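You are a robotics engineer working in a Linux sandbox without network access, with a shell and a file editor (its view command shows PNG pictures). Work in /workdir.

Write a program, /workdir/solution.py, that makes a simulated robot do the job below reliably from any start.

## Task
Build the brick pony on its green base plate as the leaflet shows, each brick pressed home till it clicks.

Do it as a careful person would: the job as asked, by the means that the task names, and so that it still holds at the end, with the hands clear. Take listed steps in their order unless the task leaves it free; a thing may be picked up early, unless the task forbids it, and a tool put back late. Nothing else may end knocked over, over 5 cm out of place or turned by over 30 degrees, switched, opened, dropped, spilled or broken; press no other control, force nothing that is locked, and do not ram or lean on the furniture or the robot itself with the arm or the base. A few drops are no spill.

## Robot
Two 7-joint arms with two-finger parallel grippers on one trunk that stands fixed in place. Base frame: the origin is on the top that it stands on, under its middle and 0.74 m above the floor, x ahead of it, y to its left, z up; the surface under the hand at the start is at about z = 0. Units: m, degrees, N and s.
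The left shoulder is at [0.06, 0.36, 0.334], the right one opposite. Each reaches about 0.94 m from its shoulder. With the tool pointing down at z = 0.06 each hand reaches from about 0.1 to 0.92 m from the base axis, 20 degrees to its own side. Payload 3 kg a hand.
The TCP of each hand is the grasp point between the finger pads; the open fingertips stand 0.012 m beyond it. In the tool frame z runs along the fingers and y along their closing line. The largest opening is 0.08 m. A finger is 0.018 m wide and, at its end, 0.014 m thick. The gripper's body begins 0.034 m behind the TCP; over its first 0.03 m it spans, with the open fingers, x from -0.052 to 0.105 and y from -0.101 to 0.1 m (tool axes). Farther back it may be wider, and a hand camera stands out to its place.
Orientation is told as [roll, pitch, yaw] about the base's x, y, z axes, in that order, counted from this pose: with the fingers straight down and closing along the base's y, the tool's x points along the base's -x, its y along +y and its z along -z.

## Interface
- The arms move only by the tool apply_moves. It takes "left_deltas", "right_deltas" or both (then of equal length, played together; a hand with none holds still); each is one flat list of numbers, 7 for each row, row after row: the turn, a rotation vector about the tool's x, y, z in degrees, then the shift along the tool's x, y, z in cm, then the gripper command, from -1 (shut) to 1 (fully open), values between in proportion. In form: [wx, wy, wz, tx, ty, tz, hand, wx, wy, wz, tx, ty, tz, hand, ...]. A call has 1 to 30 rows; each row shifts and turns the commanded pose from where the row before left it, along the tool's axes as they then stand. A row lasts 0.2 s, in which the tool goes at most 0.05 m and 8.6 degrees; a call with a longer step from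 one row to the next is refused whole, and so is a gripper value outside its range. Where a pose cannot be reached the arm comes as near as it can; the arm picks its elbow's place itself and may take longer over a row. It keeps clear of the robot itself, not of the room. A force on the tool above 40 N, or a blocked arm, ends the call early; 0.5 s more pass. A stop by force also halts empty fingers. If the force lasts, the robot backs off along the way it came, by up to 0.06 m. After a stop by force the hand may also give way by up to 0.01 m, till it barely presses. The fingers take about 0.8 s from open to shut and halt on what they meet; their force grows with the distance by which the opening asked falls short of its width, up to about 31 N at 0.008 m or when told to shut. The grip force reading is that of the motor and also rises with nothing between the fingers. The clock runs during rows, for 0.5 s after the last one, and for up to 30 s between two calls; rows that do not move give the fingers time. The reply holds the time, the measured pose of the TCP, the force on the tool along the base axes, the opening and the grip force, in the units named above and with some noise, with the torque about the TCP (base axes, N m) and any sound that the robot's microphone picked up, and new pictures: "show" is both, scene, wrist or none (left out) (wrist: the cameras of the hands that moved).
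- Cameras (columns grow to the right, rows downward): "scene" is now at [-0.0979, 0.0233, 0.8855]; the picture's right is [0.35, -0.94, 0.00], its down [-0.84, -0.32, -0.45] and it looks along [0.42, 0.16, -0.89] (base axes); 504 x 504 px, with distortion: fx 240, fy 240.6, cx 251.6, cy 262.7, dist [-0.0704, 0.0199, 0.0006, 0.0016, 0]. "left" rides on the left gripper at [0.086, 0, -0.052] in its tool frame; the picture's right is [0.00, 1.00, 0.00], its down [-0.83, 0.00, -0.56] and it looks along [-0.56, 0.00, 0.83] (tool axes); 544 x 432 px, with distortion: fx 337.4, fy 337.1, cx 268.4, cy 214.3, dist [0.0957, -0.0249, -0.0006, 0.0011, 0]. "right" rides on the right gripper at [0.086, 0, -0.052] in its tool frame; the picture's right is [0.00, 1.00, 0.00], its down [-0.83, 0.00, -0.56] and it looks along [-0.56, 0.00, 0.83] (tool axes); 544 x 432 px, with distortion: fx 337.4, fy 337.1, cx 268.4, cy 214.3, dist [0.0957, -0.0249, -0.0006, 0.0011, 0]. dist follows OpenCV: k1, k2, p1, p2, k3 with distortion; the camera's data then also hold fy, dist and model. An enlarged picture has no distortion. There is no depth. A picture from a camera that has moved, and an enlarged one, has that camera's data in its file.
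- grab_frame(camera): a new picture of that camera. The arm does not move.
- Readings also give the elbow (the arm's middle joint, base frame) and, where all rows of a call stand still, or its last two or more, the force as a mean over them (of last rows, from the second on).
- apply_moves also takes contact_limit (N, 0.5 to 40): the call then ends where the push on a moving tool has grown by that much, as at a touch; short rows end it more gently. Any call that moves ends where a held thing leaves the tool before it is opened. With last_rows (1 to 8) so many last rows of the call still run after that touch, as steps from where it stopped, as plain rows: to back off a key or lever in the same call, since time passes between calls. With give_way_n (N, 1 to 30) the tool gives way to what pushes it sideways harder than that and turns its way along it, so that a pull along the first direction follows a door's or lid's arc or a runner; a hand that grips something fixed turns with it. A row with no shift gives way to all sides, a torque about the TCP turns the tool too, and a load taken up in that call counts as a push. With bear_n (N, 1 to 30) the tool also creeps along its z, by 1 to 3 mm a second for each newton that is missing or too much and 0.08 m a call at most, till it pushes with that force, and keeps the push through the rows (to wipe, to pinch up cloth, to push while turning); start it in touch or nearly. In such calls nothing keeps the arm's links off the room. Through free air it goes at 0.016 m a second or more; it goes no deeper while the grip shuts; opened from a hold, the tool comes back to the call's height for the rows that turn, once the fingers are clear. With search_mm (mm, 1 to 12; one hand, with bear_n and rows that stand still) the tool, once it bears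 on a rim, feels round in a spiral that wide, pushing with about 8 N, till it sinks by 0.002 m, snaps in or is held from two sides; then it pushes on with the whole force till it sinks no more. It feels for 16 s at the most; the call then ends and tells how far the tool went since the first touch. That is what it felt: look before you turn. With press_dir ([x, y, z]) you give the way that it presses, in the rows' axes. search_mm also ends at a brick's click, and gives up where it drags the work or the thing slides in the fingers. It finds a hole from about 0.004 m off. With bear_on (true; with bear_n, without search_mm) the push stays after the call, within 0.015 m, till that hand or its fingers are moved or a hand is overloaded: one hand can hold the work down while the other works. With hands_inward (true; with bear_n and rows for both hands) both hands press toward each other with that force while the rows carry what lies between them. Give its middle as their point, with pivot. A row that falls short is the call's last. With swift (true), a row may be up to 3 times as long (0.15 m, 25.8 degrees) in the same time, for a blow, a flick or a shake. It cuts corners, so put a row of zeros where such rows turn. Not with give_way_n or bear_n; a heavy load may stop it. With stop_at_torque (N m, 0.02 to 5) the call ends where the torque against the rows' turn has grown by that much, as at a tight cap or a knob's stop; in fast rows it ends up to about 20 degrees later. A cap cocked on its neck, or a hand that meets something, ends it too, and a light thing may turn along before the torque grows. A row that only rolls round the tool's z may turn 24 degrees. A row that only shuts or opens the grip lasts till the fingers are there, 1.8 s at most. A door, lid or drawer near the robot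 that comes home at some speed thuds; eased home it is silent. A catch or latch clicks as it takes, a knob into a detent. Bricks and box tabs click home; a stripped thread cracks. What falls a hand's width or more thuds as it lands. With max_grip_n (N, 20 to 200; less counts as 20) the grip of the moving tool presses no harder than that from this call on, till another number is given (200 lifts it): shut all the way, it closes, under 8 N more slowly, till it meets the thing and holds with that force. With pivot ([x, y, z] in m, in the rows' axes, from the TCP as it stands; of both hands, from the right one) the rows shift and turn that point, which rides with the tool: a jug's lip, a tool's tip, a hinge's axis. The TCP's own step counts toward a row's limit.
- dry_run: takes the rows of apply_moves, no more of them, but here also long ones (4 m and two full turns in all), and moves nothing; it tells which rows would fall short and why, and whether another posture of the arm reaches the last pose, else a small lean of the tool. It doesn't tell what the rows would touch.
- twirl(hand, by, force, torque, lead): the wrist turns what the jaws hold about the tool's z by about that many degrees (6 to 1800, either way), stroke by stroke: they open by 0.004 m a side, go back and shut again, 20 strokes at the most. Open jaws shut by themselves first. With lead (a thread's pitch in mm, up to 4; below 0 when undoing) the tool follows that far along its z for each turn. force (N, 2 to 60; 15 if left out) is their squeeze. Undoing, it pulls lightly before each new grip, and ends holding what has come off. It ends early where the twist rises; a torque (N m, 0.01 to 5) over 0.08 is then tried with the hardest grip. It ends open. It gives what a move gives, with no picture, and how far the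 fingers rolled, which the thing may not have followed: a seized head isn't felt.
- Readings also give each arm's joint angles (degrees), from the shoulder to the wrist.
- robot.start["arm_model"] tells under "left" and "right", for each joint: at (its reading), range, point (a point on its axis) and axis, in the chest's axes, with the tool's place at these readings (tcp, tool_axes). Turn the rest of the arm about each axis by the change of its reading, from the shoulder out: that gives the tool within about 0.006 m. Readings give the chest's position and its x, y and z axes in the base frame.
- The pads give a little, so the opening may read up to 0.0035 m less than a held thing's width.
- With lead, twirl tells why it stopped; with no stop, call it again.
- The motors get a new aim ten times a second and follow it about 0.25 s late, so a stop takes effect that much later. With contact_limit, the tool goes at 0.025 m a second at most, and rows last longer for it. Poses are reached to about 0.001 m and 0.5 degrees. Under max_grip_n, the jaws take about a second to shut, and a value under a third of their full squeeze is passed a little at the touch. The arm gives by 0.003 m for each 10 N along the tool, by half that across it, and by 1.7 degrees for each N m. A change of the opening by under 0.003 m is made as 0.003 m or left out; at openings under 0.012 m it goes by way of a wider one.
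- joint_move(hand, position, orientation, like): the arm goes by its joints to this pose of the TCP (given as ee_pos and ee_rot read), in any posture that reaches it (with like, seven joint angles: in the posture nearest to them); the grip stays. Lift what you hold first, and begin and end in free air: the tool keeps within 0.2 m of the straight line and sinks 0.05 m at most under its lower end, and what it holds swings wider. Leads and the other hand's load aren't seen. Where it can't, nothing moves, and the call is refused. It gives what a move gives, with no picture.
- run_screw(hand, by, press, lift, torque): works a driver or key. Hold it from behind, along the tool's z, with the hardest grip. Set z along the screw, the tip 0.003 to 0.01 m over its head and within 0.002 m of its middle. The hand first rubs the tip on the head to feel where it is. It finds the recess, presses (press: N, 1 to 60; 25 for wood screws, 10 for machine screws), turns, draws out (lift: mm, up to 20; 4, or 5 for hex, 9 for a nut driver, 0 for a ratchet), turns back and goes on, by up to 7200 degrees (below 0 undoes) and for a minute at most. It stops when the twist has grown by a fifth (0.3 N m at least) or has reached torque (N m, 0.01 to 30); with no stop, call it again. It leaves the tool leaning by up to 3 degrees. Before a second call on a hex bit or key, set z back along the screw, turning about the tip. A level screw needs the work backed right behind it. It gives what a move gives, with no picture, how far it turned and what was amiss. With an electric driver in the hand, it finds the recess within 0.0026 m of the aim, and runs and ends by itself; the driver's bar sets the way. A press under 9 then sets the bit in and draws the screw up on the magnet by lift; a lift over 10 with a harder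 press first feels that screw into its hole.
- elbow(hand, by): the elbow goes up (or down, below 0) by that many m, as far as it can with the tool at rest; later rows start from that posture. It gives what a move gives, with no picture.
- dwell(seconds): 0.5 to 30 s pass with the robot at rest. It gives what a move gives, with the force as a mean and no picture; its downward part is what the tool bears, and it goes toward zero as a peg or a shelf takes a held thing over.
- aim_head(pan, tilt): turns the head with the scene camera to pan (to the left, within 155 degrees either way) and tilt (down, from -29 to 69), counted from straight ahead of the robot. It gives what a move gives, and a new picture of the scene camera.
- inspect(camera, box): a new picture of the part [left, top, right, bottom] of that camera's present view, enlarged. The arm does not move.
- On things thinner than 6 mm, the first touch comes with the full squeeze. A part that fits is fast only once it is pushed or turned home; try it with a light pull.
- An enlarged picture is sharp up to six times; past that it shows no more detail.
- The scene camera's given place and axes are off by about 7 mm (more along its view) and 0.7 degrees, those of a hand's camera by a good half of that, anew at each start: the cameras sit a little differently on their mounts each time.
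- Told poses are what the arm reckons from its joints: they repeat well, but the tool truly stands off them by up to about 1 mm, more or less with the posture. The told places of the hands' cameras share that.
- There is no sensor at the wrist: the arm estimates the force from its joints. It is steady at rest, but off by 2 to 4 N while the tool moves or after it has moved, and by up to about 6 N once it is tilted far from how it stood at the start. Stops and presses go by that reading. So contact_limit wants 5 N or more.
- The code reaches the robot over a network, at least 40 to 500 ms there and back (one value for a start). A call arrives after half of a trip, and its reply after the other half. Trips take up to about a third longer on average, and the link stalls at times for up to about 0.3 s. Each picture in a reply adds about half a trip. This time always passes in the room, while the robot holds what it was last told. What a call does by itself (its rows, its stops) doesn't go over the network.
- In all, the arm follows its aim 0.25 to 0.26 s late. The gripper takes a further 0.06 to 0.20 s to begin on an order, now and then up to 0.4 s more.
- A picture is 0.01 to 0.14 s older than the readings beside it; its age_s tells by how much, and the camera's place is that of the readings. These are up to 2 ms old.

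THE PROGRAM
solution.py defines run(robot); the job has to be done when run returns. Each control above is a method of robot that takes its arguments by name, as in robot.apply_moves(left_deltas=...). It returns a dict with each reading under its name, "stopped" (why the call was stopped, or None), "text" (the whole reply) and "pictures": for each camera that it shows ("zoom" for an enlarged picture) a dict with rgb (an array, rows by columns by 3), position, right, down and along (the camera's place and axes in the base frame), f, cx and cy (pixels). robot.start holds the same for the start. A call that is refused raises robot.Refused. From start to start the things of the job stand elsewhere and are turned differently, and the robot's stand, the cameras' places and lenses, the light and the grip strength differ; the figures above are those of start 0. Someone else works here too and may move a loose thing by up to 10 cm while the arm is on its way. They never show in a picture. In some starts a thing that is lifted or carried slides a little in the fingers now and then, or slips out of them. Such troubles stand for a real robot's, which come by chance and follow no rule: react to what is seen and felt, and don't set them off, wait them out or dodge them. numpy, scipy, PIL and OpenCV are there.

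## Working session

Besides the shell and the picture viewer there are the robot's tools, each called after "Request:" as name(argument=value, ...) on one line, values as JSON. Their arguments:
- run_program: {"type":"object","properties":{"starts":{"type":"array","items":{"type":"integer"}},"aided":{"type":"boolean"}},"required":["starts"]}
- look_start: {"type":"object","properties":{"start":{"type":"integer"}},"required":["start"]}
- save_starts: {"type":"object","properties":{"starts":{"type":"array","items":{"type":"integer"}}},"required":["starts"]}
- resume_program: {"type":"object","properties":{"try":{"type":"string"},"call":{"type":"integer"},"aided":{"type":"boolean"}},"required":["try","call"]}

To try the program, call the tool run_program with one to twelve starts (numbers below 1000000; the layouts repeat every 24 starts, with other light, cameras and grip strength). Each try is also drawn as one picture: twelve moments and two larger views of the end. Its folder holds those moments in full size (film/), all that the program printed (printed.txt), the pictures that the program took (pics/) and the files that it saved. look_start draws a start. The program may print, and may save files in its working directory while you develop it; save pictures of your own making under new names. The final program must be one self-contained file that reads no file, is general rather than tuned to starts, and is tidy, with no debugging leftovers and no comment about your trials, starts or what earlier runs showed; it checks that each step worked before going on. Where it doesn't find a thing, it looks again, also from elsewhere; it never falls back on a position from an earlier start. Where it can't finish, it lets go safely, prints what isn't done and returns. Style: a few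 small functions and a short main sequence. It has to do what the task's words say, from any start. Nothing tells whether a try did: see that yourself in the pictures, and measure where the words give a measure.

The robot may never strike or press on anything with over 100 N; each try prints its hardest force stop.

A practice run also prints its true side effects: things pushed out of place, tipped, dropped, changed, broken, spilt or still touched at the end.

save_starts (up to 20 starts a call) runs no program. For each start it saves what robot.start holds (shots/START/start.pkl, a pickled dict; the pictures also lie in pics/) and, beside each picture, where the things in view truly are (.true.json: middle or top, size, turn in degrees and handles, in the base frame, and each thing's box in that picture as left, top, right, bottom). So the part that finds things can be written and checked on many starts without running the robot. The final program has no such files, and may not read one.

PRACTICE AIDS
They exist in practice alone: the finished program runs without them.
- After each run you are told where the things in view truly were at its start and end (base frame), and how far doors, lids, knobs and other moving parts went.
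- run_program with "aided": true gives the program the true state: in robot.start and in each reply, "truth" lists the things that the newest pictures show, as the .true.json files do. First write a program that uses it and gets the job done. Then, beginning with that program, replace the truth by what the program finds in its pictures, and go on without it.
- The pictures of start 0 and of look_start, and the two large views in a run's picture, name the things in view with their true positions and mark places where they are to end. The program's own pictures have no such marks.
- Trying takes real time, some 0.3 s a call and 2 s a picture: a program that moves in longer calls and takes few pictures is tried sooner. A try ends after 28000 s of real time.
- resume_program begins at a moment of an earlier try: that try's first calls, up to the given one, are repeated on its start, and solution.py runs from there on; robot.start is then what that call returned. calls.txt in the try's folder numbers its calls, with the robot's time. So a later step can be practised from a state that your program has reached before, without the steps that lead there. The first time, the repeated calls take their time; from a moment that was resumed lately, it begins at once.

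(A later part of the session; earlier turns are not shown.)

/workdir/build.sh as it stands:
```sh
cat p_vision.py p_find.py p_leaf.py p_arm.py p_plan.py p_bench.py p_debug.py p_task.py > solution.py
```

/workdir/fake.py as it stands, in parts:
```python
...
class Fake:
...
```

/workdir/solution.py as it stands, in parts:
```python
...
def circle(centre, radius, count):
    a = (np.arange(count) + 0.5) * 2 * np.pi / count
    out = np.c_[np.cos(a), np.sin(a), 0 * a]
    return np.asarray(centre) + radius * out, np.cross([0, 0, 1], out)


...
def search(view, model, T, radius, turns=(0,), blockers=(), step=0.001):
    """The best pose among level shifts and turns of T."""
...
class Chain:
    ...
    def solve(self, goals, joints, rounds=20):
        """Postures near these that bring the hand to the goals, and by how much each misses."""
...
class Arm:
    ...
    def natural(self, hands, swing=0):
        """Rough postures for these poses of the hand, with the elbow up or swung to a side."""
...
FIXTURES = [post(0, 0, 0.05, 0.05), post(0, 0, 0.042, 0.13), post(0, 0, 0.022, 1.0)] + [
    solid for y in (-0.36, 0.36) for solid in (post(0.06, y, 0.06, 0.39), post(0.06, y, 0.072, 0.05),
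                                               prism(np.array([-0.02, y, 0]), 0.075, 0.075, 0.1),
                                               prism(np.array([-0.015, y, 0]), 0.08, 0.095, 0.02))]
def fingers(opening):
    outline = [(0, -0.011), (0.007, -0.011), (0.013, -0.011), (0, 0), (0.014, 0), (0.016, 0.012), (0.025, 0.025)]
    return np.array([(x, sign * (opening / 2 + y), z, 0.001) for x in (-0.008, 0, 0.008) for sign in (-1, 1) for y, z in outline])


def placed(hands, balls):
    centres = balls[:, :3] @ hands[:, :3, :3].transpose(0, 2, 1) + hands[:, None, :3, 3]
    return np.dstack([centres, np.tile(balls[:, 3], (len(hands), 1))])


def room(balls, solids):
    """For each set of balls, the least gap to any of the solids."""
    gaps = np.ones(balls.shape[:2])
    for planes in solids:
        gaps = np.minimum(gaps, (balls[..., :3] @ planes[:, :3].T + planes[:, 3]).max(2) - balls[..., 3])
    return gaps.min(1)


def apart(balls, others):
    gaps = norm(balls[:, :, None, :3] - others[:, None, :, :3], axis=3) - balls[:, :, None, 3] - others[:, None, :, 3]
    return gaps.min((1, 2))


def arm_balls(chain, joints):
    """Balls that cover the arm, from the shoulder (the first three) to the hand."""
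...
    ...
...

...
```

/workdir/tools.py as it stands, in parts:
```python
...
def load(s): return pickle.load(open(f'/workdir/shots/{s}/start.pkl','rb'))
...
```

```bash
cd /workdir && cat p_bench.py p_debug.py p_task.py
```

```text
# ---------------------------------------------------------------- the bench and the ways across it

class Trouble(Exception):
    """Something did not go as planned; the step is planned anew."""


def backed(hands, distance=0.05):
    return hands @ pose((0, 0, distance))


def raised(hands, height):
    return pose((0, 0, height)) @ hands


class Bench:
    """What is known of the work: the leaflet, the plate, the steps done and the loose pieces."""

    def __init__(self, robot):
        self.robot, self.arms = robot, [Arm(robot, side) for side in ("left", "right")]
        self.upright = [prism(np.array([0.65, 0, 0]), 0.2, 0.9, 0.25)]
        self.plate, self.done, self.loose = None, [], []

    def pony(self):
        return joined([MODELS["base"]] + [moved(MODELS[step.shape], step.slot) for step in self.done])

    def things(self, but=None):
        """The solids of all the bricks."""
        parts = [(piece.shape, piece.pose) for piece in self.loose if piece is not but]
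        if self.plate is not None:
            parts += [("base", self.plate)] + [(step.shape, self.plate @ step.slot) for step in self.done]
        return [solid(*part) for part in parts]

    def parking(self, arm):
        return pose((0.15, arm.sign * 0.7, 0.38), arm.sign * 75)

    def slack(self, arm, joints, things, opening, load=np.zeros((0, 4))):
        """How much more room than it needs the arm has in each posture, with the other arm parked."""
        other, = (each for each in self.arms if each is not arm)
        parked = self.parking(other)[None]
        balls = arm_balls(arm.chain, joints)
        tips = placed(arm.chain.forward(joints)[0], np.r_[fingers(opening), load])
        outer = np.concatenate([balls[:, 7:], tips], 1)
        return np.min([room(outer, FIXTURES) - 0.006, room(outer, self.upright) - 0.012, room(outer[:, 4:], things) - 0.002,
                       apart(balls[:, 11:], balls[:, :3]) - 0.006, (balls[..., 2] - balls[..., 3]).min(1) - 0.004,
                       apart(balls, arm_balls(other.chain, other.chain.solve(parked, other.natural(parked))[0])) - 0.01], 0)

    def reach(self, arm, hands, things=(), opening=0.04, back=(0.05, 0.02, 0)):
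        """For each pose of the hand: the least slack on the way in to it, and the posture where that way begins."""
        best, postures = np.full(len(hands), -1.0), arm.natural(hands)
        for swing in (0, 35, -35):
            todo = np.flatnonzero(best < 0)
            if not len(todo):
                break
            seed = arm.natural(hands[todo], swing)
            joints, slack, way = seed, np.ones(len(todo)), []
            for distance in back:
                joints, miss = arm.chain.solve(backed(hands[todo], distance), joints, 8 if way else 20)
                easy = (miss < 0.001) & (abs(joints - seed)[:, [2, 4, 6]] < 1.1).all(1) & (joints[:, 3] > 0.75)
                slack[~easy] = -1
                if (slack >= 0).any():
                    slack[slack >= 0] = np.minimum(slack[slack >= 0], self.slack(arm, joints[slack >= 0], things, opening))
                way.append(joints)
            best[todo], postures[todo] = slack * (0.5 if swing else 1), way[0]
        return best, postures

    def route(self, arm, joints, height):
        """Postures that rise to that height, swing over and come down to the given posture."""
        level = np.linspace(arm.joints, joints, int(np.clip(abs(joints - arm.joints).max() / 0.12, 4, 20)))
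        hands = arm.chain.forward(level)[0]
        hands[:, 2, 3] = np.maximum(hands[:, 2, 3], height)
        level = arm.chain.solve(hands, level)[0]
        return np.r_[np.linspace(arm.joints, level[0], 5)[1:], level, np.linspace(level[-1], joints, 5)]

    def travel(self, arm, goal, joints=None):
        """Take the hand to a pose, over whatever is in the way."""
        for other in self.arms:
            if other is not arm and not other.parked:
                self.park(other)
        self.fly(arm, goal, joints)

    def park(self, arm):
        self.fly(arm, self.parking(arm))
        arm.parked = True

    def fly(self, arm, goal, joints=None):
        if joints is None:
            joints = arm.chain.solve(goal[None], arm.natural(goal[None]))[0][0]
        load = corners(*arm.load) if arm.load else np.zeros((0, 4))
        things, arm.parked = self.things(), False
        ends = self.slack(arm, np.array([arm.joints, joints]), things, arm.gap, load).min()
        routes = [self.route(arm, joints, height) for height in np.arange(0.07, 0.36, 0.04)]
        slacks = [self.slack(arm, route, things, arm.gap, load).min() for route in routes]
        route = routes[np.argmax(np.minimum(slacks, min(0.02, ends - 0.002)))]
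        way = list(arm.chain.forward(route[:-1])[0]) + [goal]
        log("fly", arm.side, mm(goal), "h", np.argmax(np.minimum(slacks, min(0.02, ends - 0.002))), "slack %.3f ends %.3f" % (max(slacks), ends))
        if arm.can_follow(way):
            stopped = arm.send(arm.rows(way + [goal]))["stopped"]
        else:
            log("by joints", arm.robot.last_dry)
            high = routes[-1][[3, -5]]
            start, end = arm.chain.forward(high)[0]
            arm.move(start)
            arm.jump(end, high[1])
            stopped = arm.move(goal)["stopped"]
        miss = twist(inv(arm.pose) @ goal)
        if stopped or norm(miss[:3]) > 0.008 or norm(miss[3:]) > 0.05:
            raise Trouble(f"the {arm.side} hand did not get there: {stopped}")


import pickle, time
np.set_printoptions(suppress=True, linewidth=170, precision=2)
KEPT, BENCH = [], []
def mm(T): return np.r_[T[:3, 3] * 1000, Rotation.from_matrix(T[:3, :3]).as_euler('xyz', degrees=True)]
def log(*a): print("[%d %.0f]" % (len(KEPT), max(a.t for a in BENCH[0].arms) if BENCH else 0), *a)
def keep(picture, arm=None):
    b = BENCH[0] if BENCH else None
    KEPT.append(1)
    d = dict(picture=picture)
    if arm: d.update(side=arm.side, pose=arm.pose, gap=arm.gap, mount_error=arm.mount_error, load=arm.load)
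    if b: d.update(plate=b.plate, done=[STEPS.index(s) for s in b.done], loose=[(p.colour, p.shape, p.pose, p.score) for p in b.loose], upright=b.upright)
    pickle.dump(d, open("k%03d.pkl" % len(KEPT), "wb"))
def extra(r): return [l for l in r['text'].split('\n') if not l.startswith(('t:', 'left_', 'right_', 'chest', 'head', 'left joints', 'right joints', 'stops so'))]


# ---------------------------------------------------------------- looking

# Where each hand looks from: bearing, distance from its shoulder and lean, for the left arm.
OUTLOOKS = ((80, 0.31, 38), (32, 0.38, 36), (-8, 0.32, 40), (-36, 0.49, 34), (-66, 0.34, 38))
FREE = np.array([1, 1, 1, 1, 1, 1.0])
NEARLY_FLAT = np.array([1, 1, 0.002, 0.01, 0.01, 10])


def look_around(bench, arm):
    views = []
    for bearing, distance, lean in OUTLOOKS:
        hand = pose(arm.chain.points[0] * [1, 1, 0], arm.sign * bearing) @ pose((distance, 0, 0.27), 0, lean)
        bench.travel(arm, hand)
        views.append(arm.look())
    return views


def overlap(a, b):
    return min(room(corners(one.shape, one.pose)[None], [solid(two.shape, two.pose)])[0] for one, two in ((a, b), (b, a))) < -0.002


def merged(pieces):
    """Of sightings that cover each other, the best."""
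    kept = []
    for piece in sorted(pieces, key=lambda piece: -piece.score):
        if not any(overlap(piece, other) for other in kept):
            kept.append(piece)
    return kept


def calibrate(bench, arm):
    """Find how the hand's camera sits on its mount, from views of the plate from several sides."""
    model, sights = bench.pony(), []
    for turn, leans in ((-115, (0, 20, 35)), (-20, (35, 20, 0)), (20, (0, 15)), (115, (0, 20, 35))):
        yaw = arm.bearing(bench.plate[:3, 3]) + turn
        hands = np.array([pose(bench.plate[:3, 3], yaw, lean) @ pose((-0.025, 0, 0.11)) for lean in leans])
        slack, joints = bench.reach(arm, hands, bench.things(), 0.08, (0,))
        if slack.max() > 0:
            bench.travel(arm, hands[np.argmax(slack > 0)], joints[np.argmax(slack > 0)])
            view = arm.look()
            T = search(view, model, bench.plate, 0.03, (-4, -2, 0, 2, 4), step=0.0015)
            T, votes = settle(view, model, settle(view, model, T, FREE)[0], FREE)
            log("calib", mm(T), votes.mean())
            if votes.mean() > 0.5:
                sights.append((view.camera, inv(view.camera) @ T))

    def misses(x):
        plate = sights[0][0] @ sights[0][1] @ nudge(x[6:])
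        fits = [twist(inv(plate) @ camera @ nudge(x[:6]) @ seen) / np.repeat([3e-4, 2e-3], 3) for camera, seen in sights]
        return np.r_[np.ravel(fits), x[:6] / np.repeat([0.004, 0.008], 3), plate[2, [0, 1, 3]] / [0.002, 0.002, 0.0005]]

    if sights:
        x = least_squares(misses, np.zeros(12), x_scale=1e-3).x
        arm.mount_error = arm.mount_error @ nudge(x[:6])
        plate = sights[0][0] @ sights[0][1] @ nudge(x[6:])
        bench.plate = pose(plate[:3, 3] * [1, 1, 0], yaw_of(plate))
        log("mount", arm.side, mm(arm.mount_error), mm(plate), abs(misses(x)).max())


def survey(bench):
    bench.robot.aim_head(pan=0, tilt=58)
    picture, = bench.robot.inspect(camera="scene", box=[100, 110, 404, 414])["pictures"].values()
    keep(picture)  #DBG
    bench.upright = list(LEAFLET.solids @ inv(find_leaflet(View(picture))))
    views = [(arm, view) for arm in bench.arms for view in look_around(bench, arm)]
    bench.plate = merged(piece for _, view in views for piece in detect(view, ["green"]))[0].pose
    for arm in bench.arms[::-1]:
        calibrate(bench, arm)
    for arm, view in views:
        view.camera = view.camera @ arm.mount_error
    bench.loose = merged(piece for _, view in views for piece in detect(view, list(KINDS)[:-1]))
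    log("loose", [(p.colour, p.shape, int(p.score)) for p in bench.loose])


# ---------------------------------------------------------------- taking and putting

def grip_height(shape):
    return 0.018 if SHAPES[shape].height == BRICK else 0.0132


def holds(step):
    """The poses of the hand, from the piece, in which its fingers find room where the piece goes."""
    yaws = {"peg": (90, 270, 70, 250, 110, 290), "round": range(0, 360, 30)}.get(step.shape, (0, 180))
    return np.array([pose((step.hold, 0, grip_height(step.shape)), yaw) for yaw in yaws])


def alike(piece):
    """The poses that a piece cannot be told from."""
    return [piece.pose @ pose(yaw=turn) for turn in range(0, 360, 30 if piece.shape == "peg" else symmetry(SHAPES[piece.shape]))]


def width(shape, hold):
    return np.ptp(apply(inv(hold), MODELS[shape].points)[:, 1])


Take = namedtuple("Take", "cost arm piece pose hold joints opening")


def direct_takes(bench, step, piece):
    """The ways to take a piece so that the same grip can press it into its place."""
    takes, opening = [], width(step.shape, holds(step)[0]) + 0.012
    for arm in bench.arms:
        put, put_joints = bench.reach(arm, bench.plate @ step.slot @ holds(step), back=(0.03, 0))
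        ways = [(T, i) for T in alike(piece) for i in np.flatnonzero(put > 0)]
        if ways:
            hands = np.array([T @ holds(step)[i] for T, i in ways])
            for (T, i), slack, joints in zip(ways, *bench.reach(arm, hands, bench.things(piece), opening)):
                cost = norm(joints - put_joints[i]) + 0.5 * norm(joints - arm.joints) + 2 * arm.parked
                if slack > 0:
                    takes.append(Take(cost - 400 * min(slack, put[i], 0.008), arm, piece, T, holds(step)[i], joints, opening))
    return takes


def loose_takes(bench, piece):
    """The ways to get hold of a piece at all, leaning or askew."""
    takes, shape = [], SHAPES[piece.shape]
    ways = []
    for lean, yaw in itertools.product((0, 15, 28, 38, 46), range(0, 360, 15)):
        askew = 0 if shape.form == "round" else abs((yaw + 45) % 90 - 45)
        if piece.shape in ("slope", "2x6"):
            askew = abs((yaw + 90) % 180 - 90)
        low = 0.001 + 0.012 * np.cos(np.radians(lean)) + 0.009 * np.sin(np.radians(lean))
        centre = (-0.004 * (shape.form == "slope"), 0, max(low, grip_height(piece.shape)))
        if askew <= 30:
            ways.append((lean / 15 + askew / 10, pose(centre, yaw, lean)))
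    for opening in sorted({round(width(piece.shape, hold) + 0.012, 2) for _, hold in ways}):
        some = [way for way in ways if round(width(piece.shape, way[1]) + 0.012, 2) == opening]
        hands = np.array([piece.pose @ hold for _, hold in some])
        for arm in bench.arms if opening <= 0.08 else ():
            for (cost, hold), slack, joints in zip(some, *bench.reach(arm, hands, bench.things(piece), opening)):
                if slack > 0:
                    takes.append(Take(cost - 400 * min(slack, 0.008), arm, piece, piece.pose, hold, joints, opening))
    return takes


def pick(bench, take):
    _, arm, piece, T, hold, joints, arm.opening = take
    bench.travel(arm, backed(T @ hold), joints)
    view, model = arm.look(), MODELS[piece.shape]
    T = search(view, model, T, 0.012, (0,) if piece.shape == "peg" else (-6, -3, 0, 3, 6))
    T, votes = settle(view, model, settle(view, model, T)[0])
    log("piece", mm(inv(take.pose) @ T), "%.2f" % votes.mean(), "free", mm(inv(T) @ settle(view, model, T, FREE)[0]))
    if votes.mean() < 0.5:
        raise Trouble("the piece is not where it was")
    arm.send(arm.rows([backed(T @ hold, 0.03), T @ hold, T @ hold], 0.012))
    arm.grip(0)
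    log("grip", arm.gap, mm(inv(T @ hold) @ arm.pose), arm.force)
    held = inv(arm.pose) @ T
    held[1, 3] -= apply(held, [hold[0, 3], 0, 0])[1]
    arm.load = piece.shape, held
    bench.loose.remove(piece)
    arm.move(backed(arm.pose), 0.02)


def set_down(bench, arm, colour, T, joints):
    shape, held = arm.load
    bench.travel(arm, backed(T @ inv(held)), joints)
    arm.move(raised(T, 0.0005) @ inv(held), 0.012)
    arm.grip(arm.gap + 0.012)
    arm.load = None
    bench.loose.append(Found(colour, shape, T, 100))
    arm.move(backed(arm.pose), 0.02)


def stage(bench, step, piece):
    """Bring a piece to a free spot from where it can be taken properly."""
    take = min(loose_takes(bench, piece), key=lambda take: take.cost)
    log("stage", mm(take.hold), take.arm.side, take.cost)
    spots = np.array([(x, y, 0) for x in np.arange(0.2, 0.46, 0.02) for y in np.arange(-0.26, 0.27, 0.02)])
    free = [room(np.array([[[*spot, 0]]]), bench.things(piece))[0] for spot in spots]
    for spot in spots[np.argsort(free)[::-1][:30]]:
        for turn in (0, 30, -30, 60, -60):
            T = pose(spot, take.arm.bearing(spot) + turn - yaw_of(take.hold))
            slack, joints = bench.reach(take.arm, (T @ take.hold)[None], bench.things(piece), take.opening)
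            bench.loose.remove(piece)
            good = slack[0] > 0.004 and direct_takes(bench, step, replace(piece, pose=T))
            bench.loose.append(piece)
            if good:
                pick(bench, take)
                return set_down(bench, take.arm, piece.colour, T, joints[0])
    raise Trouble("no spot")


IN_HAND = np.array([0.004, 0.001, 0.0007, 0.01, 0.01, 0.03])


def sight(bench, arm, radius):
    """Measure the held piece and the pony in one picture."""
    (shape, held), view, pony = arm.load, arm.look(), bench.pony()
    piece = search(view, MODELS[shape], arm.pose @ held, 0.003, (0,) if shape == "peg" else (-4, -2, 0, 2, 4), step=0.0007)
    piece, grip_votes = settle(view, MODELS[shape], piece, IN_HAND)
    blockers = MODELS[shape].solids @ inv(piece)
    plate = search(view, pony, bench.plate, radius, (-1, 0, 1), blockers, 0.0007)
    plate, votes = settle(view, pony, plate, NEARLY_FLAT, blockers)
    log("held", mm(inv(arm.pose @ held) @ piece), "%.2f" % grip_votes.mean(), "plate", mm(inv(bench.plate) @ plate), "%.2f" % votes.mean())
    return inv(arm.pose) @ piece, plate


def mount(bench, arm, step):
    bench.travel(arm, raised(bench.plate @ step.slot, 0.022) @ inv(arm.load[1]))
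    held, plate = sight(bench, arm, 0.004)
    arm.load, seat = (step.shape, held), plate @ step.slot
    goal = raised(seat, 0.0065) @ inv(held)
    arm.move(goal, 0.006)
    for _ in range(3):
        log("above", mm(inv(seat) @ arm.pose @ held))
        if norm((arm.pose @ held - seat)[:2, 3]) < 0.0002:
            break
        arm.move(goal)
    t = arm.t
    reply = arm.send([[0] * 6] * 2, bear_n=25, search_mm=2)
    log("pressed", mm(inv(seat) @ arm.pose @ held), "%.1fs" % (arm.t - t), arm.force, extra(reply))
    held, plate = sight(bench, arm, 0.002)
    log("seen", mm(inv(plate @ step.slot) @ arm.pose @ held))
    arm.move(raised(arm.pose, max(0, arm.force[2] - 2) * 0.0003))
    arm.grip(arm.gap + 0.01)
    arm.load = None
    bench.plate = pose(plate[:3, 3] * [1, 1, 0], yaw_of(plate))
    bench.done.append(step)
    arm.move(raised(arm.pose, 0.04), 0.02)


def run(robot):
    bench = Bench(robot)
    BENCH.append(bench)  #DBG
    for arm in bench.arms:
        bench.park(arm)
    survey(bench)
    for step in STEPS:
        log("=== step", STEPS.index(step), step.colour, step.shape)
        for _ in range(3):
            pieces = [piece for piece in bench.loose if (piece.colour, piece.shape) == (step.colour, step.shape)]
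            takes = [take for piece in pieces for take in direct_takes(bench, step, piece)]
            if takes:
                break
            stage(bench, step, pieces[0])
        take = min(takes, key=lambda take: take.cost)
        pick(bench, take)
        mount(bench, take.arm, step)
    bench.park(take.arm)
```

```bash
cd /workdir && cat p_leaf.py e2.py fake.py t11.py dbg.py tools.py; cat runs/014_start1/printed.txt | head -70
```

```text
def leaflet_model():
    """The folded card: its foot lies along y, and its page leans back towards x."""
    half, (back, high), deep = 0.21, 0.297 * np.array([0.515, 0.857]), 0.19
    corners = [(0, -half, 0), (0, half, 0), (back, half, high), (back, -half, high)]
    edges = [segment(a, b, 0.008) for a, b in zip(corners, corners[1:] + corners[:1])]
    solid = prism(np.array([deep / 2, 0, 0]), deep / 2, half, high)
    solid[8] = [-high / 0.297, 0, back / 0.297, 0]
    return Model(*(np.concatenate(part) for part in zip(*edges)), solid[None])


LEAFLET = leaflet_model()


def find_leaflet(view):
    seeds = [pose((x, y, 0)) for x in (0.47, 0.55, 0.63) for y in np.arange(-0.48, 0.5, 0.08)]
    rough = [search(view, LEAFLET, T, 0.058, range(-24, 25, 3), step=0.007) for T in seeds]
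    fine = [search(view, LEAFLET, T, 0.008, (-1.5, -0.75, 0, 0.75, 1.5), step=0.002) for T in rough]
    return max(fine, key=lambda T: support(view, visible(view, LEAFLET, T), T).sum())

def run(robot):
    bench = Bench(robot); BENCH.append(bench); bench.upright = []
    rng = np.random.default_rng(1); out = []
    for arm in bench.arms: bench.park(arm)
    spots = [(0.06 + r * np.cos(a), 0.36 + r * np.sin(a)) for r in (0.11, 0.125, 0.145, 0.17, 0.2, 0.24) for a in np.radians([-90, -60, -30, 0, 30, 60, 90])]
    spots += [(0.09, 0), (0.09, 0.05), (0.07, 0.1), (0.04, 0.135), (0.01, 0.15), (0.12, 0), (0.09, -0.05), (0.07, -0.1), (0.04, -0.135)] * 2
    for arm in bench.arms:
        arm.opening = 0.045
        bench.travel(arm, pose((0.42, arm.sign * 0.3, 0.3), -arm.sign * 20, 15))
        for x, y in spots:
            hands = np.array([pose((x, y, 0.018), yaw + rng.uniform(-7, 7), lean) for lean in (0, 15, 28, 38, 46, 55) for yaw in range(0, 360, 15)])
            seed = arm.natural(hands); q0, m0 = arm.chain.solve(backed(hands), seed); q, m = arm.chain.solve(hands, q0)
            ok = (m < 1e-3) & (m0 < 1e-3) & (abs(q - seed)[:, [2, 4, 6]] < 1.1).all(1)
            B = arm_balls(arm.chain, q); sl = np.minimum(room(B[:, 7:], FIXTURES), apart(B[:, 11:], B[:, :3]))
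            idx = np.flatnonzero(ok & (sl > -0.005) & (sl < 0.08))
            if not len(idx): continue
            idx = set(idx[np.argsort(-sl[idx])[:3]]) | set(rng.choice(idx, min(len(idx), 9), replace=False))
            for i in idx:
                way = list(arm.chain.forward(bench.route(arm, q0[i], 0.15))[0]) + [hands[i]]
                way = way[-30:]
                steps = [twist(inv(a) @ b) for a, b in zip([arm.pose] + list(way), way)]
                rows = [[*np.degrees(s[3:]) * TO_TOOL, *s[:3] * 100 * TO_TOOL] for s in steps]
                try: text = robot.dry_run(**arm.deltas(rows))["text"]
                except robot.Refused as e: text = "REFUSED " + str(e)
                out.append((arm.side, hands[i], q[i], len(rows), text))
    pickle.dump(out, open("out.pkl", "wb")); print(len(out), '.' * 1500)
"""A kinematic stand-in for the robot, for checking the planner offline."""
import numpy as np
from tools import load
class Fake:
    class Refused(Exception): pass
    def __init__(s,S,n):
        s.S=S; s.start=load(n); s.state=dict(s.start); s.ch={k:S.Chain(s.start,k) for k in ('left','right')}
    def set(s,k,H,q):
        S=s.S; q,m=s.ch[k].solve(H[None],q[None]); H=s.ch[k].forward(q)[0][0]
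        s.state[k+'_ee_pos']=H[:3,3]; s.state[k+'_ee_rot']=S.Rotation.from_matrix(H[:3,:3]).as_euler('xyz',degrees=True); s.state[k+'_joint angles']=np.degrees(q[0])
    def apply_moves(s,**kw):
        S=s.S; k='left' if 'left_deltas' in kw else 'right'; H=S.pose(s.state[k+'_ee_pos'],*s.state[k+'_ee_rot'][::-1])
        for r in np.reshape(kw[k+'_deltas'],(-1,7)):
            assert np.linalg.norm(r[:3])<8.6 and np.linalg.norm(r[3:6])<5,r
            H=H@S.nudge(np.r_[r[3:6]/100*S.TO_TOOL,np.radians(r[:3])*S.TO_TOOL]); s.set(k,H,np.radians(s.state[k+'_joint angles'])); s.state['t']+=0.2
        s.state[k+'_finger_gap']=(r[6]+1)*0.04; s.state['t']+=0.5
        return dict(s.state)
    def dry_run(s,**kw):
        assert len(list(kw.values())[0])<=210; return {'text':'ok'}
import solution as S, time, pickle, numpy as np
from fake import Fake
LAY=pickle.load(open('layouts.pkl','rb')); LEAF=pickle.load(open('leaf.pkl','rb'))
r=Fake(S,1); b=S.Bench(r); S.BENCH.append(b); t=time.time()
for a in b.arms: b.park(a)
b.upright=list(S.LEAFLET.solids@S.inv(LEAF[1])); b.plate=LAY[1][0][2]; b.loose=[S.Found(*p,50) for p in LAY[1][1:]]
S.Arm.look=lambda s:None
S.look_around(b,b.arms[0]); print(time.time()-t)
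for st in S.STEPS[:3]:
    p=[p for p in b.loose if (p.colour,p.shape)==(st.colour,st.shape)][0]; t=time.time()
    tk=S.direct_takes(b,st,p); print(len(tk),time.time()-t)
    if not tk: tk=S.loose_takes(b,p); print(len(tk),time.time()-t,[S.mm(k.hold) for k in tk])
from tools import *
import cv2, numpy as np
def draw(view, items, scale=2, crop=None):
    im=cv2.resize(view.rgb,None,fx=scale,fy=scale,interpolation=cv2.INTER_CUBIC)
    for it in items:
        at=it[0]; col=it[1] if len(it)>1 else (255,0,0)
        for p in (at+0.5)*scale-0.5:
            if np.abs(p).max()<1e4: cv2.circle(im,(int(p[0]*16),int(p[1]*16)),14,col,-1,cv2.LINE_AA,4)
        if len(it)>2 and len(at): cv2.putText(im,it[2],tuple(int(x) for x in (at.min(0))*scale),0,0.45,(255,255,0),1)
    if crop is not None: im=im[crop[1]*scale:crop[3]*scale,crop[0]*scale:crop[2]*scale]
    return im
def survey(s): return pickle.load(open(f'/workdir/runs/{"009" if s<12 else "010"}_start{s}/out.pkl','rb'))
def pic(r): return list(r['pictures'].values())[0]
import pickle, json, numpy as np, cv2
from PIL import Image
def load(s): return pickle.load(open(f'/workdir/shots/{s}/start.pkl','rb'))
def truth(s,c='scene'): return json.load(open(f'/workdir/shots/{s}/pics/000_{c}.true.json'))['things']
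def sheet(ims, cols, path, scale=1):
    h=max(i.shape[0] for i in ims); w=max(i.shape[1] for i in ims)
    rows=(len(ims)+cols-1)//cols
    S=np.zeros((rows*h,cols*w,3),np.uint8)
    for k,i in enumerate(ims):
        r,c=divmod(k,cols); S[r*h:r*h+i.shape[0],c*w:c*w+i.shape[1]]=i
    if scale!=1: S=cv2.resize(S,None,fx=scale,fy=scale,interpolation=cv2.INTER_AREA if scale<1 else cv2.INTER_CUBIC)
    Image.fromarray(S).save(path)
import glob
def mosaic(files, F, W, H):
    S=np.zeros((H,W,3),np.uint8)
    for f in files:
        im=np.array(Image.open(f).convert('RGB')); j=json.load(open(f[:-4]+'.json'))
        k=F/j['f']
        M=np.array([[k,0,W/2-k*j['cx']],[0,k,H/2-k*j['cy']]])
        w=cv2.warpAffine(im,M,(W,H),flags=cv2.INTER_CUBIC); m=cv2.warpAffine(np.ones(im.shape[:2],np.float32),M,(W,H))>0.99
        S[m]=w[m]
    return S
[0 0] fly left [150. 700. 380.   0.   0.  75.] h 0 slack 0.022 ends 0.004
[0 7] fly right [ 150. -700.  380.    0.    0.  -75.] h 0 slack 0.064 ends 0.060
[1 18] fly left [113.83 665.19 270.    -0.    38.    80.  ] h 0 slack 0.133 ends 0.133
[2 26] fly left [382.26 561.27 270.     0.    36.    32.  ] h 0 slack 0.137 ends 0.137
[3 32] fly left [376.89 315.36 270.     0.    40.    -8.  ] h 0 slack 0.127 ends 0.127
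[4 38] fly left [456.42  71.89 270.     0.    34.   -36.  ] h 0 slack 0.082 ends 0.082
[5 44] fly left [198.29  49.29 270.    -0.    38.   -66.  ] h 0 slack 0.080 ends 0.080
[6 50] fly left [150. 700. 380.   0.   0.  75.] h 0 slack 0.077 ends 0.077
[6 62] fly right [ 113.83 -665.39  270.      0.     38.    -80.  ] h 0 slack 0.133 ends 0.133
[7 68] fly right [ 382.26 -561.47  270.     -0.     36.    -32.  ] h 0 slack 0.144 ends 0.147
[8 74] fly right [ 376.89 -315.56  270.     -0.     40.      8.  ] h 0 slack 0.147 ends 0.147
[9 80] fly right [456.42 -72.09 270.     0.    34.    36.  ] h 0 slack 0.091 ends 0.091
[10 86] fly right [198.29 -49.49 270.     0.    38.    66.  ] h 0 slack 0.079 ends 0.079
[11 92] fly right [291.97 102.75 110.     0.     0.   -54.13] h 0 slack 0.078 ends 0.078
[12 125] calib [303.41  89.74   4.62  -0.1   -0.38  77.57] 0.8997901562584462
[12 125] fly right [338.85 110.38 104.45  -0.    35.    40.87] h 0 slack 0.077 ends 0.077
[13 133] calib [300.7   82.54   1.86  -3.59  -0.79  77.67] 0.5007375331546883
[13 133] fly right [302.66  57.81 110.     0.     0.    80.87] h 0 slack 0.085 ends 0.078
[14 140] calib [299.51  75.64   4.44   0.33   0.24  77.61] 0.8482612425301304
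[14 140] fly right [331.56  80.69 110.     0.     0.   175.87] h 0 slack 0.085 ends 0.085
[15 147] calib [310.82  77.56   4.45  -0.36   0.29  77.64] 0.7909611828606417
[15 147] mount right [-8.67  3.88  7.81  0.38  1.55 -2.8 ] [304.48  81.57  -1.72  -0.48  -0.26  80.69] 14.162999422482628
[15 147] fly right [ 150. -700.  380.    0.    0.  -75.] h 4 slack 0.083 ends 0.086
[15 161] fly left [ 328.48   88.58  110.      0.      0.   -163.7 ] h 0 slack 0.085 ends 0.085
[16 173] calib [305.25  81.71   3.     0.03  -0.12  78.23] 0.8259916653783905
[16 173] fly left [319.96  41.87 104.45  -0.    35.   -68.7 ] h 0 slack 0.077 ends 0.077
[17 181] calib [305.24  81.27   2.86  -0.32  -0.02  78.19] 0.8820536926359337
[17 181] fly left [282.55  93.58 110.     0.     0.   -28.7 ] h 0 slack 0.075 ends 0.075
[18 188] calib [304.06  82.86   2.74   0.03   0.11  78.18] 0.9076893006530079
[18 188] fly left [310.16  94.51 111.92   0.    20.    66.3 ] h 0 slack 0.083 ends 0.074
[19 196] calib [303.55  82.34   3.15   0.07   0.12  78.2 ] 0.8978885542101289
[19 196] mount left [ 0.05 -0.95  2.76 -0.01 -0.2   0.48] [304.27  81.96   0.12  -0.04   0.05  77.7 ] 1.0484721711554679
[19 196] loose [('white', '2x6', 143), ('white', '2x3', 113), ('white', '2x2', 76), ('white', '2x3', 76), ('brown', '2x2', 75), ('white', '2x2', 74), ('white', '2x3', 71), ('white', '2x2', 67), ('brown', '2x2', 66), ('pink', 'slope', 65), ('blue', '2x2', 64), ('pink', 'plate', 63), ('brown', '2x2', 60), ('pink', 'plate', 58), ('white', '2x2', 57), ('brown', '2x2', 52), ('white', 'slope', 49), ('orange', 'round', 49), ('pink', 'slope', 48), ('white', '1x2', 45), ('orange', 'round', 45), ('red', 'round', 44), ('white', '2x2', 39), ('yellow', 'tile', 37), ('yellow', 'tile', 36), ('white', '1x2', 33), ('white', 'peg', 20), ('white',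 'peg', 18), ('white', 'peg', 11), ('white', 'peg', 10), ('white', '1x2', 4)]
[19 196] === step 0 red round
[19 196] fly left [426.42 -11.23  68.    -0.    -0.    13.83] h 0 slack 0.031 ends 0.031
[20 215] piece [ 0.09 -0.55 -0.   -0.   -0.   -0.41] 0.84 free [-0.5  -0.63 -0.68 -0.31  0.45 -0.16]
[20 219] grip 0.0308 [-0.11  0.21  0.2  -0.1  -0.1   0.08] [ 1.98  1.79 -0.58]
[20 220] fly left [259.31  26.35  46.6   -0.1   -0.1  -42.22] h 0 slack 0.003 ends 0.003
[21 226] held [-0.48 -1.04  0.16 -0.14 -0.18  0.01] 0.76 plate [-0.09 -0.39  0.31  0.01 -0.07 -0.  ] 0.88
[21 228] above [-0.23 -0.14  6.62 -0.29 -0.15 -0.16]
[21 229] above [-0.35 -0.09  6.71  0.26 -0.   -0.16]
[21 230] above [ 1.11  0.35  6.42 -0.29 -0.15  0.34]
[21 242] pressed [-1.59 -0.28 -0.38 -0.19  0.02 -0.66] 10.8s [1.68 3.55 7.7 ] ['the left tool went since the first touch: [-0.0006, -0.0006, -0.0029]', 'heard: click', 'stopped in row 2 (left hand): it sank and bears again, or is held from two sides; the commanded pose is now the measured one']
[22 242] held [ 0.15  0.15  0.16 -0.02  0.08 -0.04] 0.77 plate [-1.49 -0.94  0.19 -0.13  0.06 -0.69] 0.85
[22 242] seen [-0.43 -0.37 -0.16 -0.07 -0.02 -0.02]
[22 247] === step 1 orange round
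[22 247] stage [ -0.   0.  18.  -0.  38. -75.] right 2.393531834269414
[22 247] fly left [150. 700. 380.   0.   0.  75.] h 0 slack 0.086 ends 0.022
[22 260] fly right [199.96 399.96  57.4   -0.    38.   -30.2 ] h 6 slack -0.016 ends 0.003
[22 260] by joints right hand would fall short: row 26 (row 26: the arm would meet the robot's body; short by 0.039 m and 0.0 degrees; no clear posture reaches the last pose from here)
[23 271] piece [-0.83 -0.21 -0.    0.    0.    2.4 ] 0.90 free [ 0.37 -0.57 -1.28 -1.44 -0.68 -0.03]
[23 274] grip 0.0 [ 0.1  -0.54 34.47  0.37 -0.2  -0.47] [-1.12  0.05 -1.24]
[23 276] fly right [ 385.36 -174.69   84.61    0.     37.8    29.16] h 5 slack 0.008 ends 0.007
[23 290] fly right [ 340.   -200.     68.      0.      0.     44.76] h 0 slack 0.031 ends 0.031
[24 296] piece [-7.61  8.14  0.    0.   -0.   -4.38] 0.14 free [ 0.55  0.89 -0.47  1.47 -0.92  0.51]
Traceback (most recent call last):
  File "solution.py", line 936, in run
    pick(bench, take)
    ~~~~^^^^^^^^^^^^^
  File "solution.py", line 842, in pick
    raise Trouble("the piece is not where it was")
<run_path>.Trouble: the piece is not where it was
```

View /workdir/start0/pics/000_scene.png

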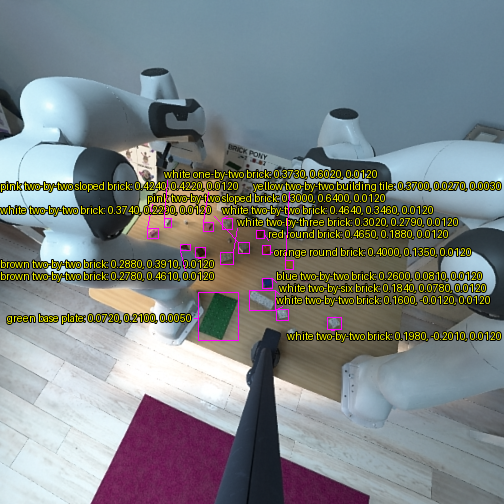

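```bash
cd /workdir && export OMP_NUM_THREADS=1 && sh build.sh && cat > t12.py <<'E'
import solution as S, pickle, numpy as np, re, collections
from tools import load
out=pickle.load(open('runs/015_start1/out.pkl','rb'))
c=collections.Counter()
for side,H,q,n,text in out:
    t=re.sub(r'[0-9.]+','#',text)
    t=re.sub(r'(row #(, | and )?)+','R',t); t=re.sub(r'rows? (#(, | and | to )?)+','R',t)
    c[t[:260]]+=1
for k,v in c.most_common(25): print(v,k)
E
python t12.py
```

```text
669 every row is in reach
32 right hand would fall short: R (R: the arm would meet the robot's body; short by # m and # degrees; no clear posture reaches the last pose from here; it does with the tool turned by [#, #, #] degrees about the base axes)
28 left hand would fall short: R (R: the arm would meet the robot's body; short by # m and # degrees; no clear posture reaches the last pose from here; it does with the tool turned by [-#, #, #] degrees about the base axes)
24 left hand would fall short: R (R: the arm would meet the robot's body; short by # m and # degrees; no clear posture reaches the last pose from here; it does with the tool turned by [#, #, #] degrees about the base axes)
23 right hand would fall short: R#, #, #, #, #, # (R: the arm would meet the other arm; short by # m and # degrees; another posture of the arm reaches the last pose)
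20 right hand would fall short: R (R: the arm would meet the robot's body; short by # m and # degrees; no clear posture reaches the last pose from here; it does with the tool turned by [#, #, -#] degrees about the base axes)
17 right hand would fall short: R#, #, #, #, #, # (R: the arm would meet the other arm; short by # m and # degrees; no clear posture reaches the last pose from here)
17 right hand would fall short: R (R: the arm would meet the robot's body; short by # m and # degrees; no clear posture reaches the last pose from here)
11 right hand would fall short: R#, #, #, #, #, # (R: the arm would meet the robot's body; short by # m and # degrees; no clear posture reaches the last pose from here)
11 right hand would fall short: R (R: the arm would meet the robot's body; short by # m and # degrees; no clear posture reaches the last pose from here; it does with the tool turned by [-#, #, #] degrees about the base axes)
9 left hand would fall short: R#, #, #, #, #, # (R: the arm would meet the other arm; short by # m and # degrees; another posture of the arm reaches the last pose)
9 right hand would fall short: R#, #, #, #, #, # (R: the arm would meet the other arm; short by # m and # degrees; no clear posture reaches the last pose from here; it does with the tool turned by [#, #, -#] degrees about the base axes)
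8 left hand would fall short: R (R: the arm would meet the robot's body; short by # m and # degrees; no clear posture reaches the last pose from here)
8 right hand would fall short: R#, #, #, #, #, # (R: the arm would meet the other arm; short by # m and # degrees; no clear posture reaches the last pose from here; it does with the tool turned by [#, #, #] degrees about the base axes)
7 right hand would fall short: R#, #, #, #, #, #, # (R: the arm would meet the other arm; short by # m and # degrees; no clear posture reaches the last pose from here)
6 right hand would fall short: R#, #, #, #, #, #, # (R: the arm would meet the other arm; short by # m and # degrees; no clear posture reaches the last pose from here; it does with the tool turned by [#, #, #] degrees about the base axes)
5 left hand would fall short: R (R: the arm would meet the robot's body; short by # m and # degrees; no clear posture reaches the last pose from here; it does with the tool turned by [-#, -#, #] degrees about the base axes)
5 left hand would fall short: R (R: the arm would meet the robot's body; short by # m and # degrees; no clear posture reaches the last pose from here; it does with the tool turned by [-#, -#, -#] degrees about the base axes)
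5 left hand would fall short: R (R: the arm would meet the robot's body; short by # m and # degrees; no clear posture reaches the last pose from here; it does with the tool turned by [#, #, -#] degrees about the base axes)
5 left hand would fall short: R#, #, #, #, #, #, #, #, #, #, #, # (R: the arm would meet the robot's body; short by # m and # degrees; another posture of the arm reaches the last pose)
5 right hand would fall short: R#, #, # (R: the arm would meet the robot's body; short by # m and # degrees; no clear posture reaches the last pose from here; it does with the tool turned by [#, #, -#] degrees about the base axes)
5 right hand would fall short: R#, #, #, #, #, #, # (R: the arm would meet the other arm; short by # m and # degrees; another posture of the arm reaches the last pose)
5 right hand would fall short: R#, #, #, #, #, #, # (R: the arm would meet the other arm; short by # m and # degrees; no clear posture reaches the last pose from here; it does with the tool turned by [#, #, -#] degrees about the base axes)
5 right hand would fall short: R#, #, #, # (R: the arm would meet the robot's body; short by # m and # degrees; no clear posture reaches the last pose from here; it does with the tool turned by [#, #, -#] degrees about the base axes)
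5 right hand would fall short: R#, #, #, # (R: the arm would meet the other arm; short by # m and # degrees; another posture of the arm reaches the last pose)
```

```bash
cd /workdir && export OMP_NUM_THREADS=1 && cat > t12.py <<'E'
import solution as S, pickle, numpy as np, re, collections
from tools import load
from fake import Fake
out=pickle.load(open('runs/015_start1/out.pkl','rb'))
b=S.Bench(Fake(S,1)); arms={a.side:a for a in b.arms}
rows=[]
for side,H,q,n,text in out:
    a=arms[side]
    B=S.arm_balls(a.chain,q[None])
    tips=S.placed(H[None],S.fingers(0.045))
    postg=S.room(B[:,7:],S.FIXTURES[:3])[0]; base=S.room(B[:,7:],S.FIXTURES[3:])[0]; sh=S.apart(B[:,11:],B[:,:3])[0]
    ok='every row' in text
    last=re.findall(r'short: rows? ([\d, ]+) \(',text)
    rs=[int(x) for x in last[0].split(',')] if last else []
    lastbad=n in rs
    m=re.search(r'short by ([\d.]+) m',text)
    why='body' if 'body' in text else 'other' if 'other arm' in text else 'ok' if ok else text[30:90]
    rows.append((side,ok,lastbad,why,postg,base,sh,H[0,3],H[1,3],len(rs),float(m.group(1)) if m else 0))
print(collections.Counter((r[0],r[3],r[2]) for r in rows))
for side in arms:
  for name,sel in (('base',lambda r:r[8]>0.17),('post',lambda r:r[8]<=0.17)):
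    print(side,name)
    R=[r for r in rows if r[0]==side and sel(r)]
    for lo in np.arange(-0.005,0.08,0.005):
        rr=[r for r in R if lo<=min(r[4:7])<lo+0.005]
        if rr: print('  %.3f'%lo, 'ok',sum(r[1] for r in rr),'body',sum(r[3]=='body' for r in rr),'(last only %d)'%sum(r[3]=='body' and r[9]==1 for r in rr),'other',sum(r[3]=='other' for r in rr),'else',sum(r[3] not in('ok','body','other') for r in rr))
E
python t12.py
```

```text
Counter({('left', 'ok', False): 425, ('right', 'ok', False): 244, ('right', 'body', True): 125, ('right', 'other', True): 101, ('left', 'body', True): 95, ('left', 'other', True): 16, ('left', 'body', False): 13, ('right', 'other', False): 9, ('left', 'other', False): 6})
left base
  -0.005 ok 1 body 10 (last only 6) other 0 else 0
  0.000 ok 2 body 14 (last only 8) other 0 else 0
  0.005 ok 4 body 16 (last only 13) other 0 else 0
  0.010 ok 4 body 7 (last only 5) other 0 else 0
  0.015 ok 8 body 7 (last only 7) other 0 else 0
  0.020 ok 7 body 3 (last only 3) other 0 else 0
  0.025 ok 20 body 23 (last only 23) other 0 else 0
  0.030 ok 22 body 6 (last only 6) other 0 else 0
  0.035 ok 10 body 0 (last only 0) other 0 else 0
  0.040 ok 30 body 0 (last only 0) other 0 else 0
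  0.045 ok 26 body 0 (last only 0) other 0 else 0
  0.050 ok 15 body 0 (last only 0) other 0 else 0
  0.055 ok 12 body 0 (last only 0) other 0 else 0
  0.060 ok 35 body 0 (last only 0) other 0 else 0
  0.065 ok 12 body 0 (last only 0) other 0 else 0
  0.070 ok 23 body 0 (last only 0) other 0 else 0
  0.075 ok 41 body 0 (last only 0) other 0 else 0
left post
  -0.005 ok 17 body 12 (last only 8) other 3 else 0
  0.000 ok 21 body 4 (last only 0) other 3 else 0
  0.005 ok 17 body 4 (last only 0) other 3 else 0
  0.010 ok 17 body 0 (last only 0) other 1 else 0
  0.015 ok 12 body 1 (last only 0) other 2 else 0
  0.020 ok 13 body 1 (last only 0) other 2 else 0
  0.025 ok 15 body 0 (last only 0) other 3 else 0
  0.030 ok 6 body 0 (last only 0) other 2 else 0
  0.035 ok 3 body 0 (last only 0) other 0 else 0
  0.040 ok 13 body 0 (last only 0) other 3 else 0
  0.045 ok 5 body 0 (last only 0) other 0 else 0
  0.050 ok 2 body 0 (last only 0) other 0 else 0
  0.055 ok 7 body 0 (last only 0) other 0 else 0
  0.060 ok 1 body 0 (last only 0) other 0 else 0
  0.065 ok 1 body 0 (last only 0) other 0 else 0
  0.070 ok 1 body 0 (last only 0) other 0 else 0
  0.075 ok 2 body 0 (last only 0) other 0 else 0
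right base
  -0.005 ok 3 body 19 (last only 6) other 16 else 0
  0.000 ok 1 body 23 (last only 10) other 9 else 0
  0.005 ok 1 body 11 (last only 9) other 11 else 0
  0.010 ok 0 body 20 (last only 17) other 11 else 0
  0.015 ok 1 body 9 (last only 8) other 5 else 0
  0.020 ok 1 body 9 (last only 7) other 6 else 0
  0.025 ok 5 body 15 (last only 13) other 4 else 0
  0.030 ok 5 body 6 (last only 6) other 1 else 0
  0.035 ok 5 body 1 (last only 1) other 1 else 0
  0.040 ok 10 body 0 (last only 0) other 0 else 0
  0.045 ok 5 body 0 (last only 0) other 6 else 0
  0.050 ok 5 body 0 (last only 0) other 0 else 0
  0.055 ok 7 body 0 (last only 0) other 0 else 0
  0.060 ok 10 body 0 (last only 0) other 0 else 0
  0.065 ok 5 body 0 (last only 0) other 1 else 0
  0.070 ok 11 body 0 (last only 0) other 0 else 0
  0.075 ok 13 body 0 (last only 0) other 0 else 0
right post
  -0.005 ok 17 body 4 (last only 3) other 11 else 0
  0.000 ok 19 body 1 (last only 0) other 3 else 0
  0.005 ok 18 body 1 (last only 0) other 5 else 0
  0.010 ok 12 body 1 (last only 0) other 6 else 0
  0.015 ok 9 body 3 (last only 0) other 3 else 0
  0.020 ok 15 body 1 (last only 1) other 6 else 0
  0.025 ok 15 body 1 (last only 0) other 3 else 0
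  0.030 ok 6 body 0 (last only 0) other 0 else 0
  0.035 ok 13 body 0 (last only 0) other 0 else 0
  0.040 ok 12 body 0 (last only 0) other 2 else 0
  0.045 ok 4 body 0 (last only 0) other 0 else 0
  0.055 ok 8 body 0 (last only 0) other 0 else 0
  0.060 ok 2 body 0 (last only 0) other 0 else 0
  0.065 ok 2 body 0 (last only 0) other 0 else 0
  0.070 ok 1 body 0 (last only 0) other 0 else 0
  0.075 ok 3 body 0 (last only 0) other 0 else 0
```

```bash
cd /workdir && export OMP_NUM_THREADS=1 && cat >> t12.py <<'E'
import matplotlib; matplotlib.use('Agg'); import matplotlib.pyplot as plt
E
cat > t12.py <<'E'
import solution as S, pickle, numpy as np, re, collections, cv2
from tools import load
from fake import Fake
from PIL import Image
out=pickle.load(open('runs/015_start1/out.pkl','rb'))
b=S.Bench(Fake(S,1)); arms={a.side:a for a in b.arms}
# for every sample, closest points of the hand in (radius from left base axis, z)
im=np.full((900,1500,3),255,np.uint8)
for side,H,q,n,text in out:
    a=arms[side]
    if H[1,3]<0.17: continue
    ok='every row' in text
    last=re.findall(r'short: rows? ([\d, ]+) \(',text)
    rs=[int(x) for x in last[0].split(',')] if last else []
    if not ok and not('body' in text and rs==[n]): continue
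    B=S.arm_balls(a.chain,q[None])[0][7:]
    r=np.hypot(B[:,0]-0.06,B[:,1]-0.36)-B[:,3]
    low=B[:,2]<0.2
    i=np.argmin(np.where(low,r,9))
    sh=S.apart(B[None,4:],S.arm_balls(arms['left'].chain,q[None] if side=='left' else arms['left'].chain.solve(b.parking(arms['left'])[None],arms['left'].natural(b.parking(arms['left'])[None]))[0])[:,:3])[0]
    col=(0,160,0) if ok else (255,0,0)
    cv2.circle(im,(int((r[i]-0.04)*5000),int(850-B[i,2]*4000)),3,col,-1)
    cv2.circle(im,(750+int((r[i]-0.04)*5000),int(850-sh*5000)),3,col,-1)
for x in np.arange(0.05,0.17,0.01):
    for o in (0,750):
        cv2.line(im,(o+int((x-0.04)*5000),0),(o+int((x-0.04)*5000),900),(200,200,200)); cv2.putText(im,'%.0f'%(x*1000),(o+int((x-0.04)*5000),890),0,0.4,(0,0,0))
for z in np.arange(0,0.2,0.02):
    cv2.putText(im,'%.0f'%(z*1000),(0,int(850-z*4000)),0,0.4,(0,0,0)); cv2.putText(im,'%.0f'%(z*1000),(750,int(850-z*5000)),0,0.4,(0,0,0))
Image.fromarray(im).save('v/margin.png')
E
python t12.py
```

```text
(no output)
```

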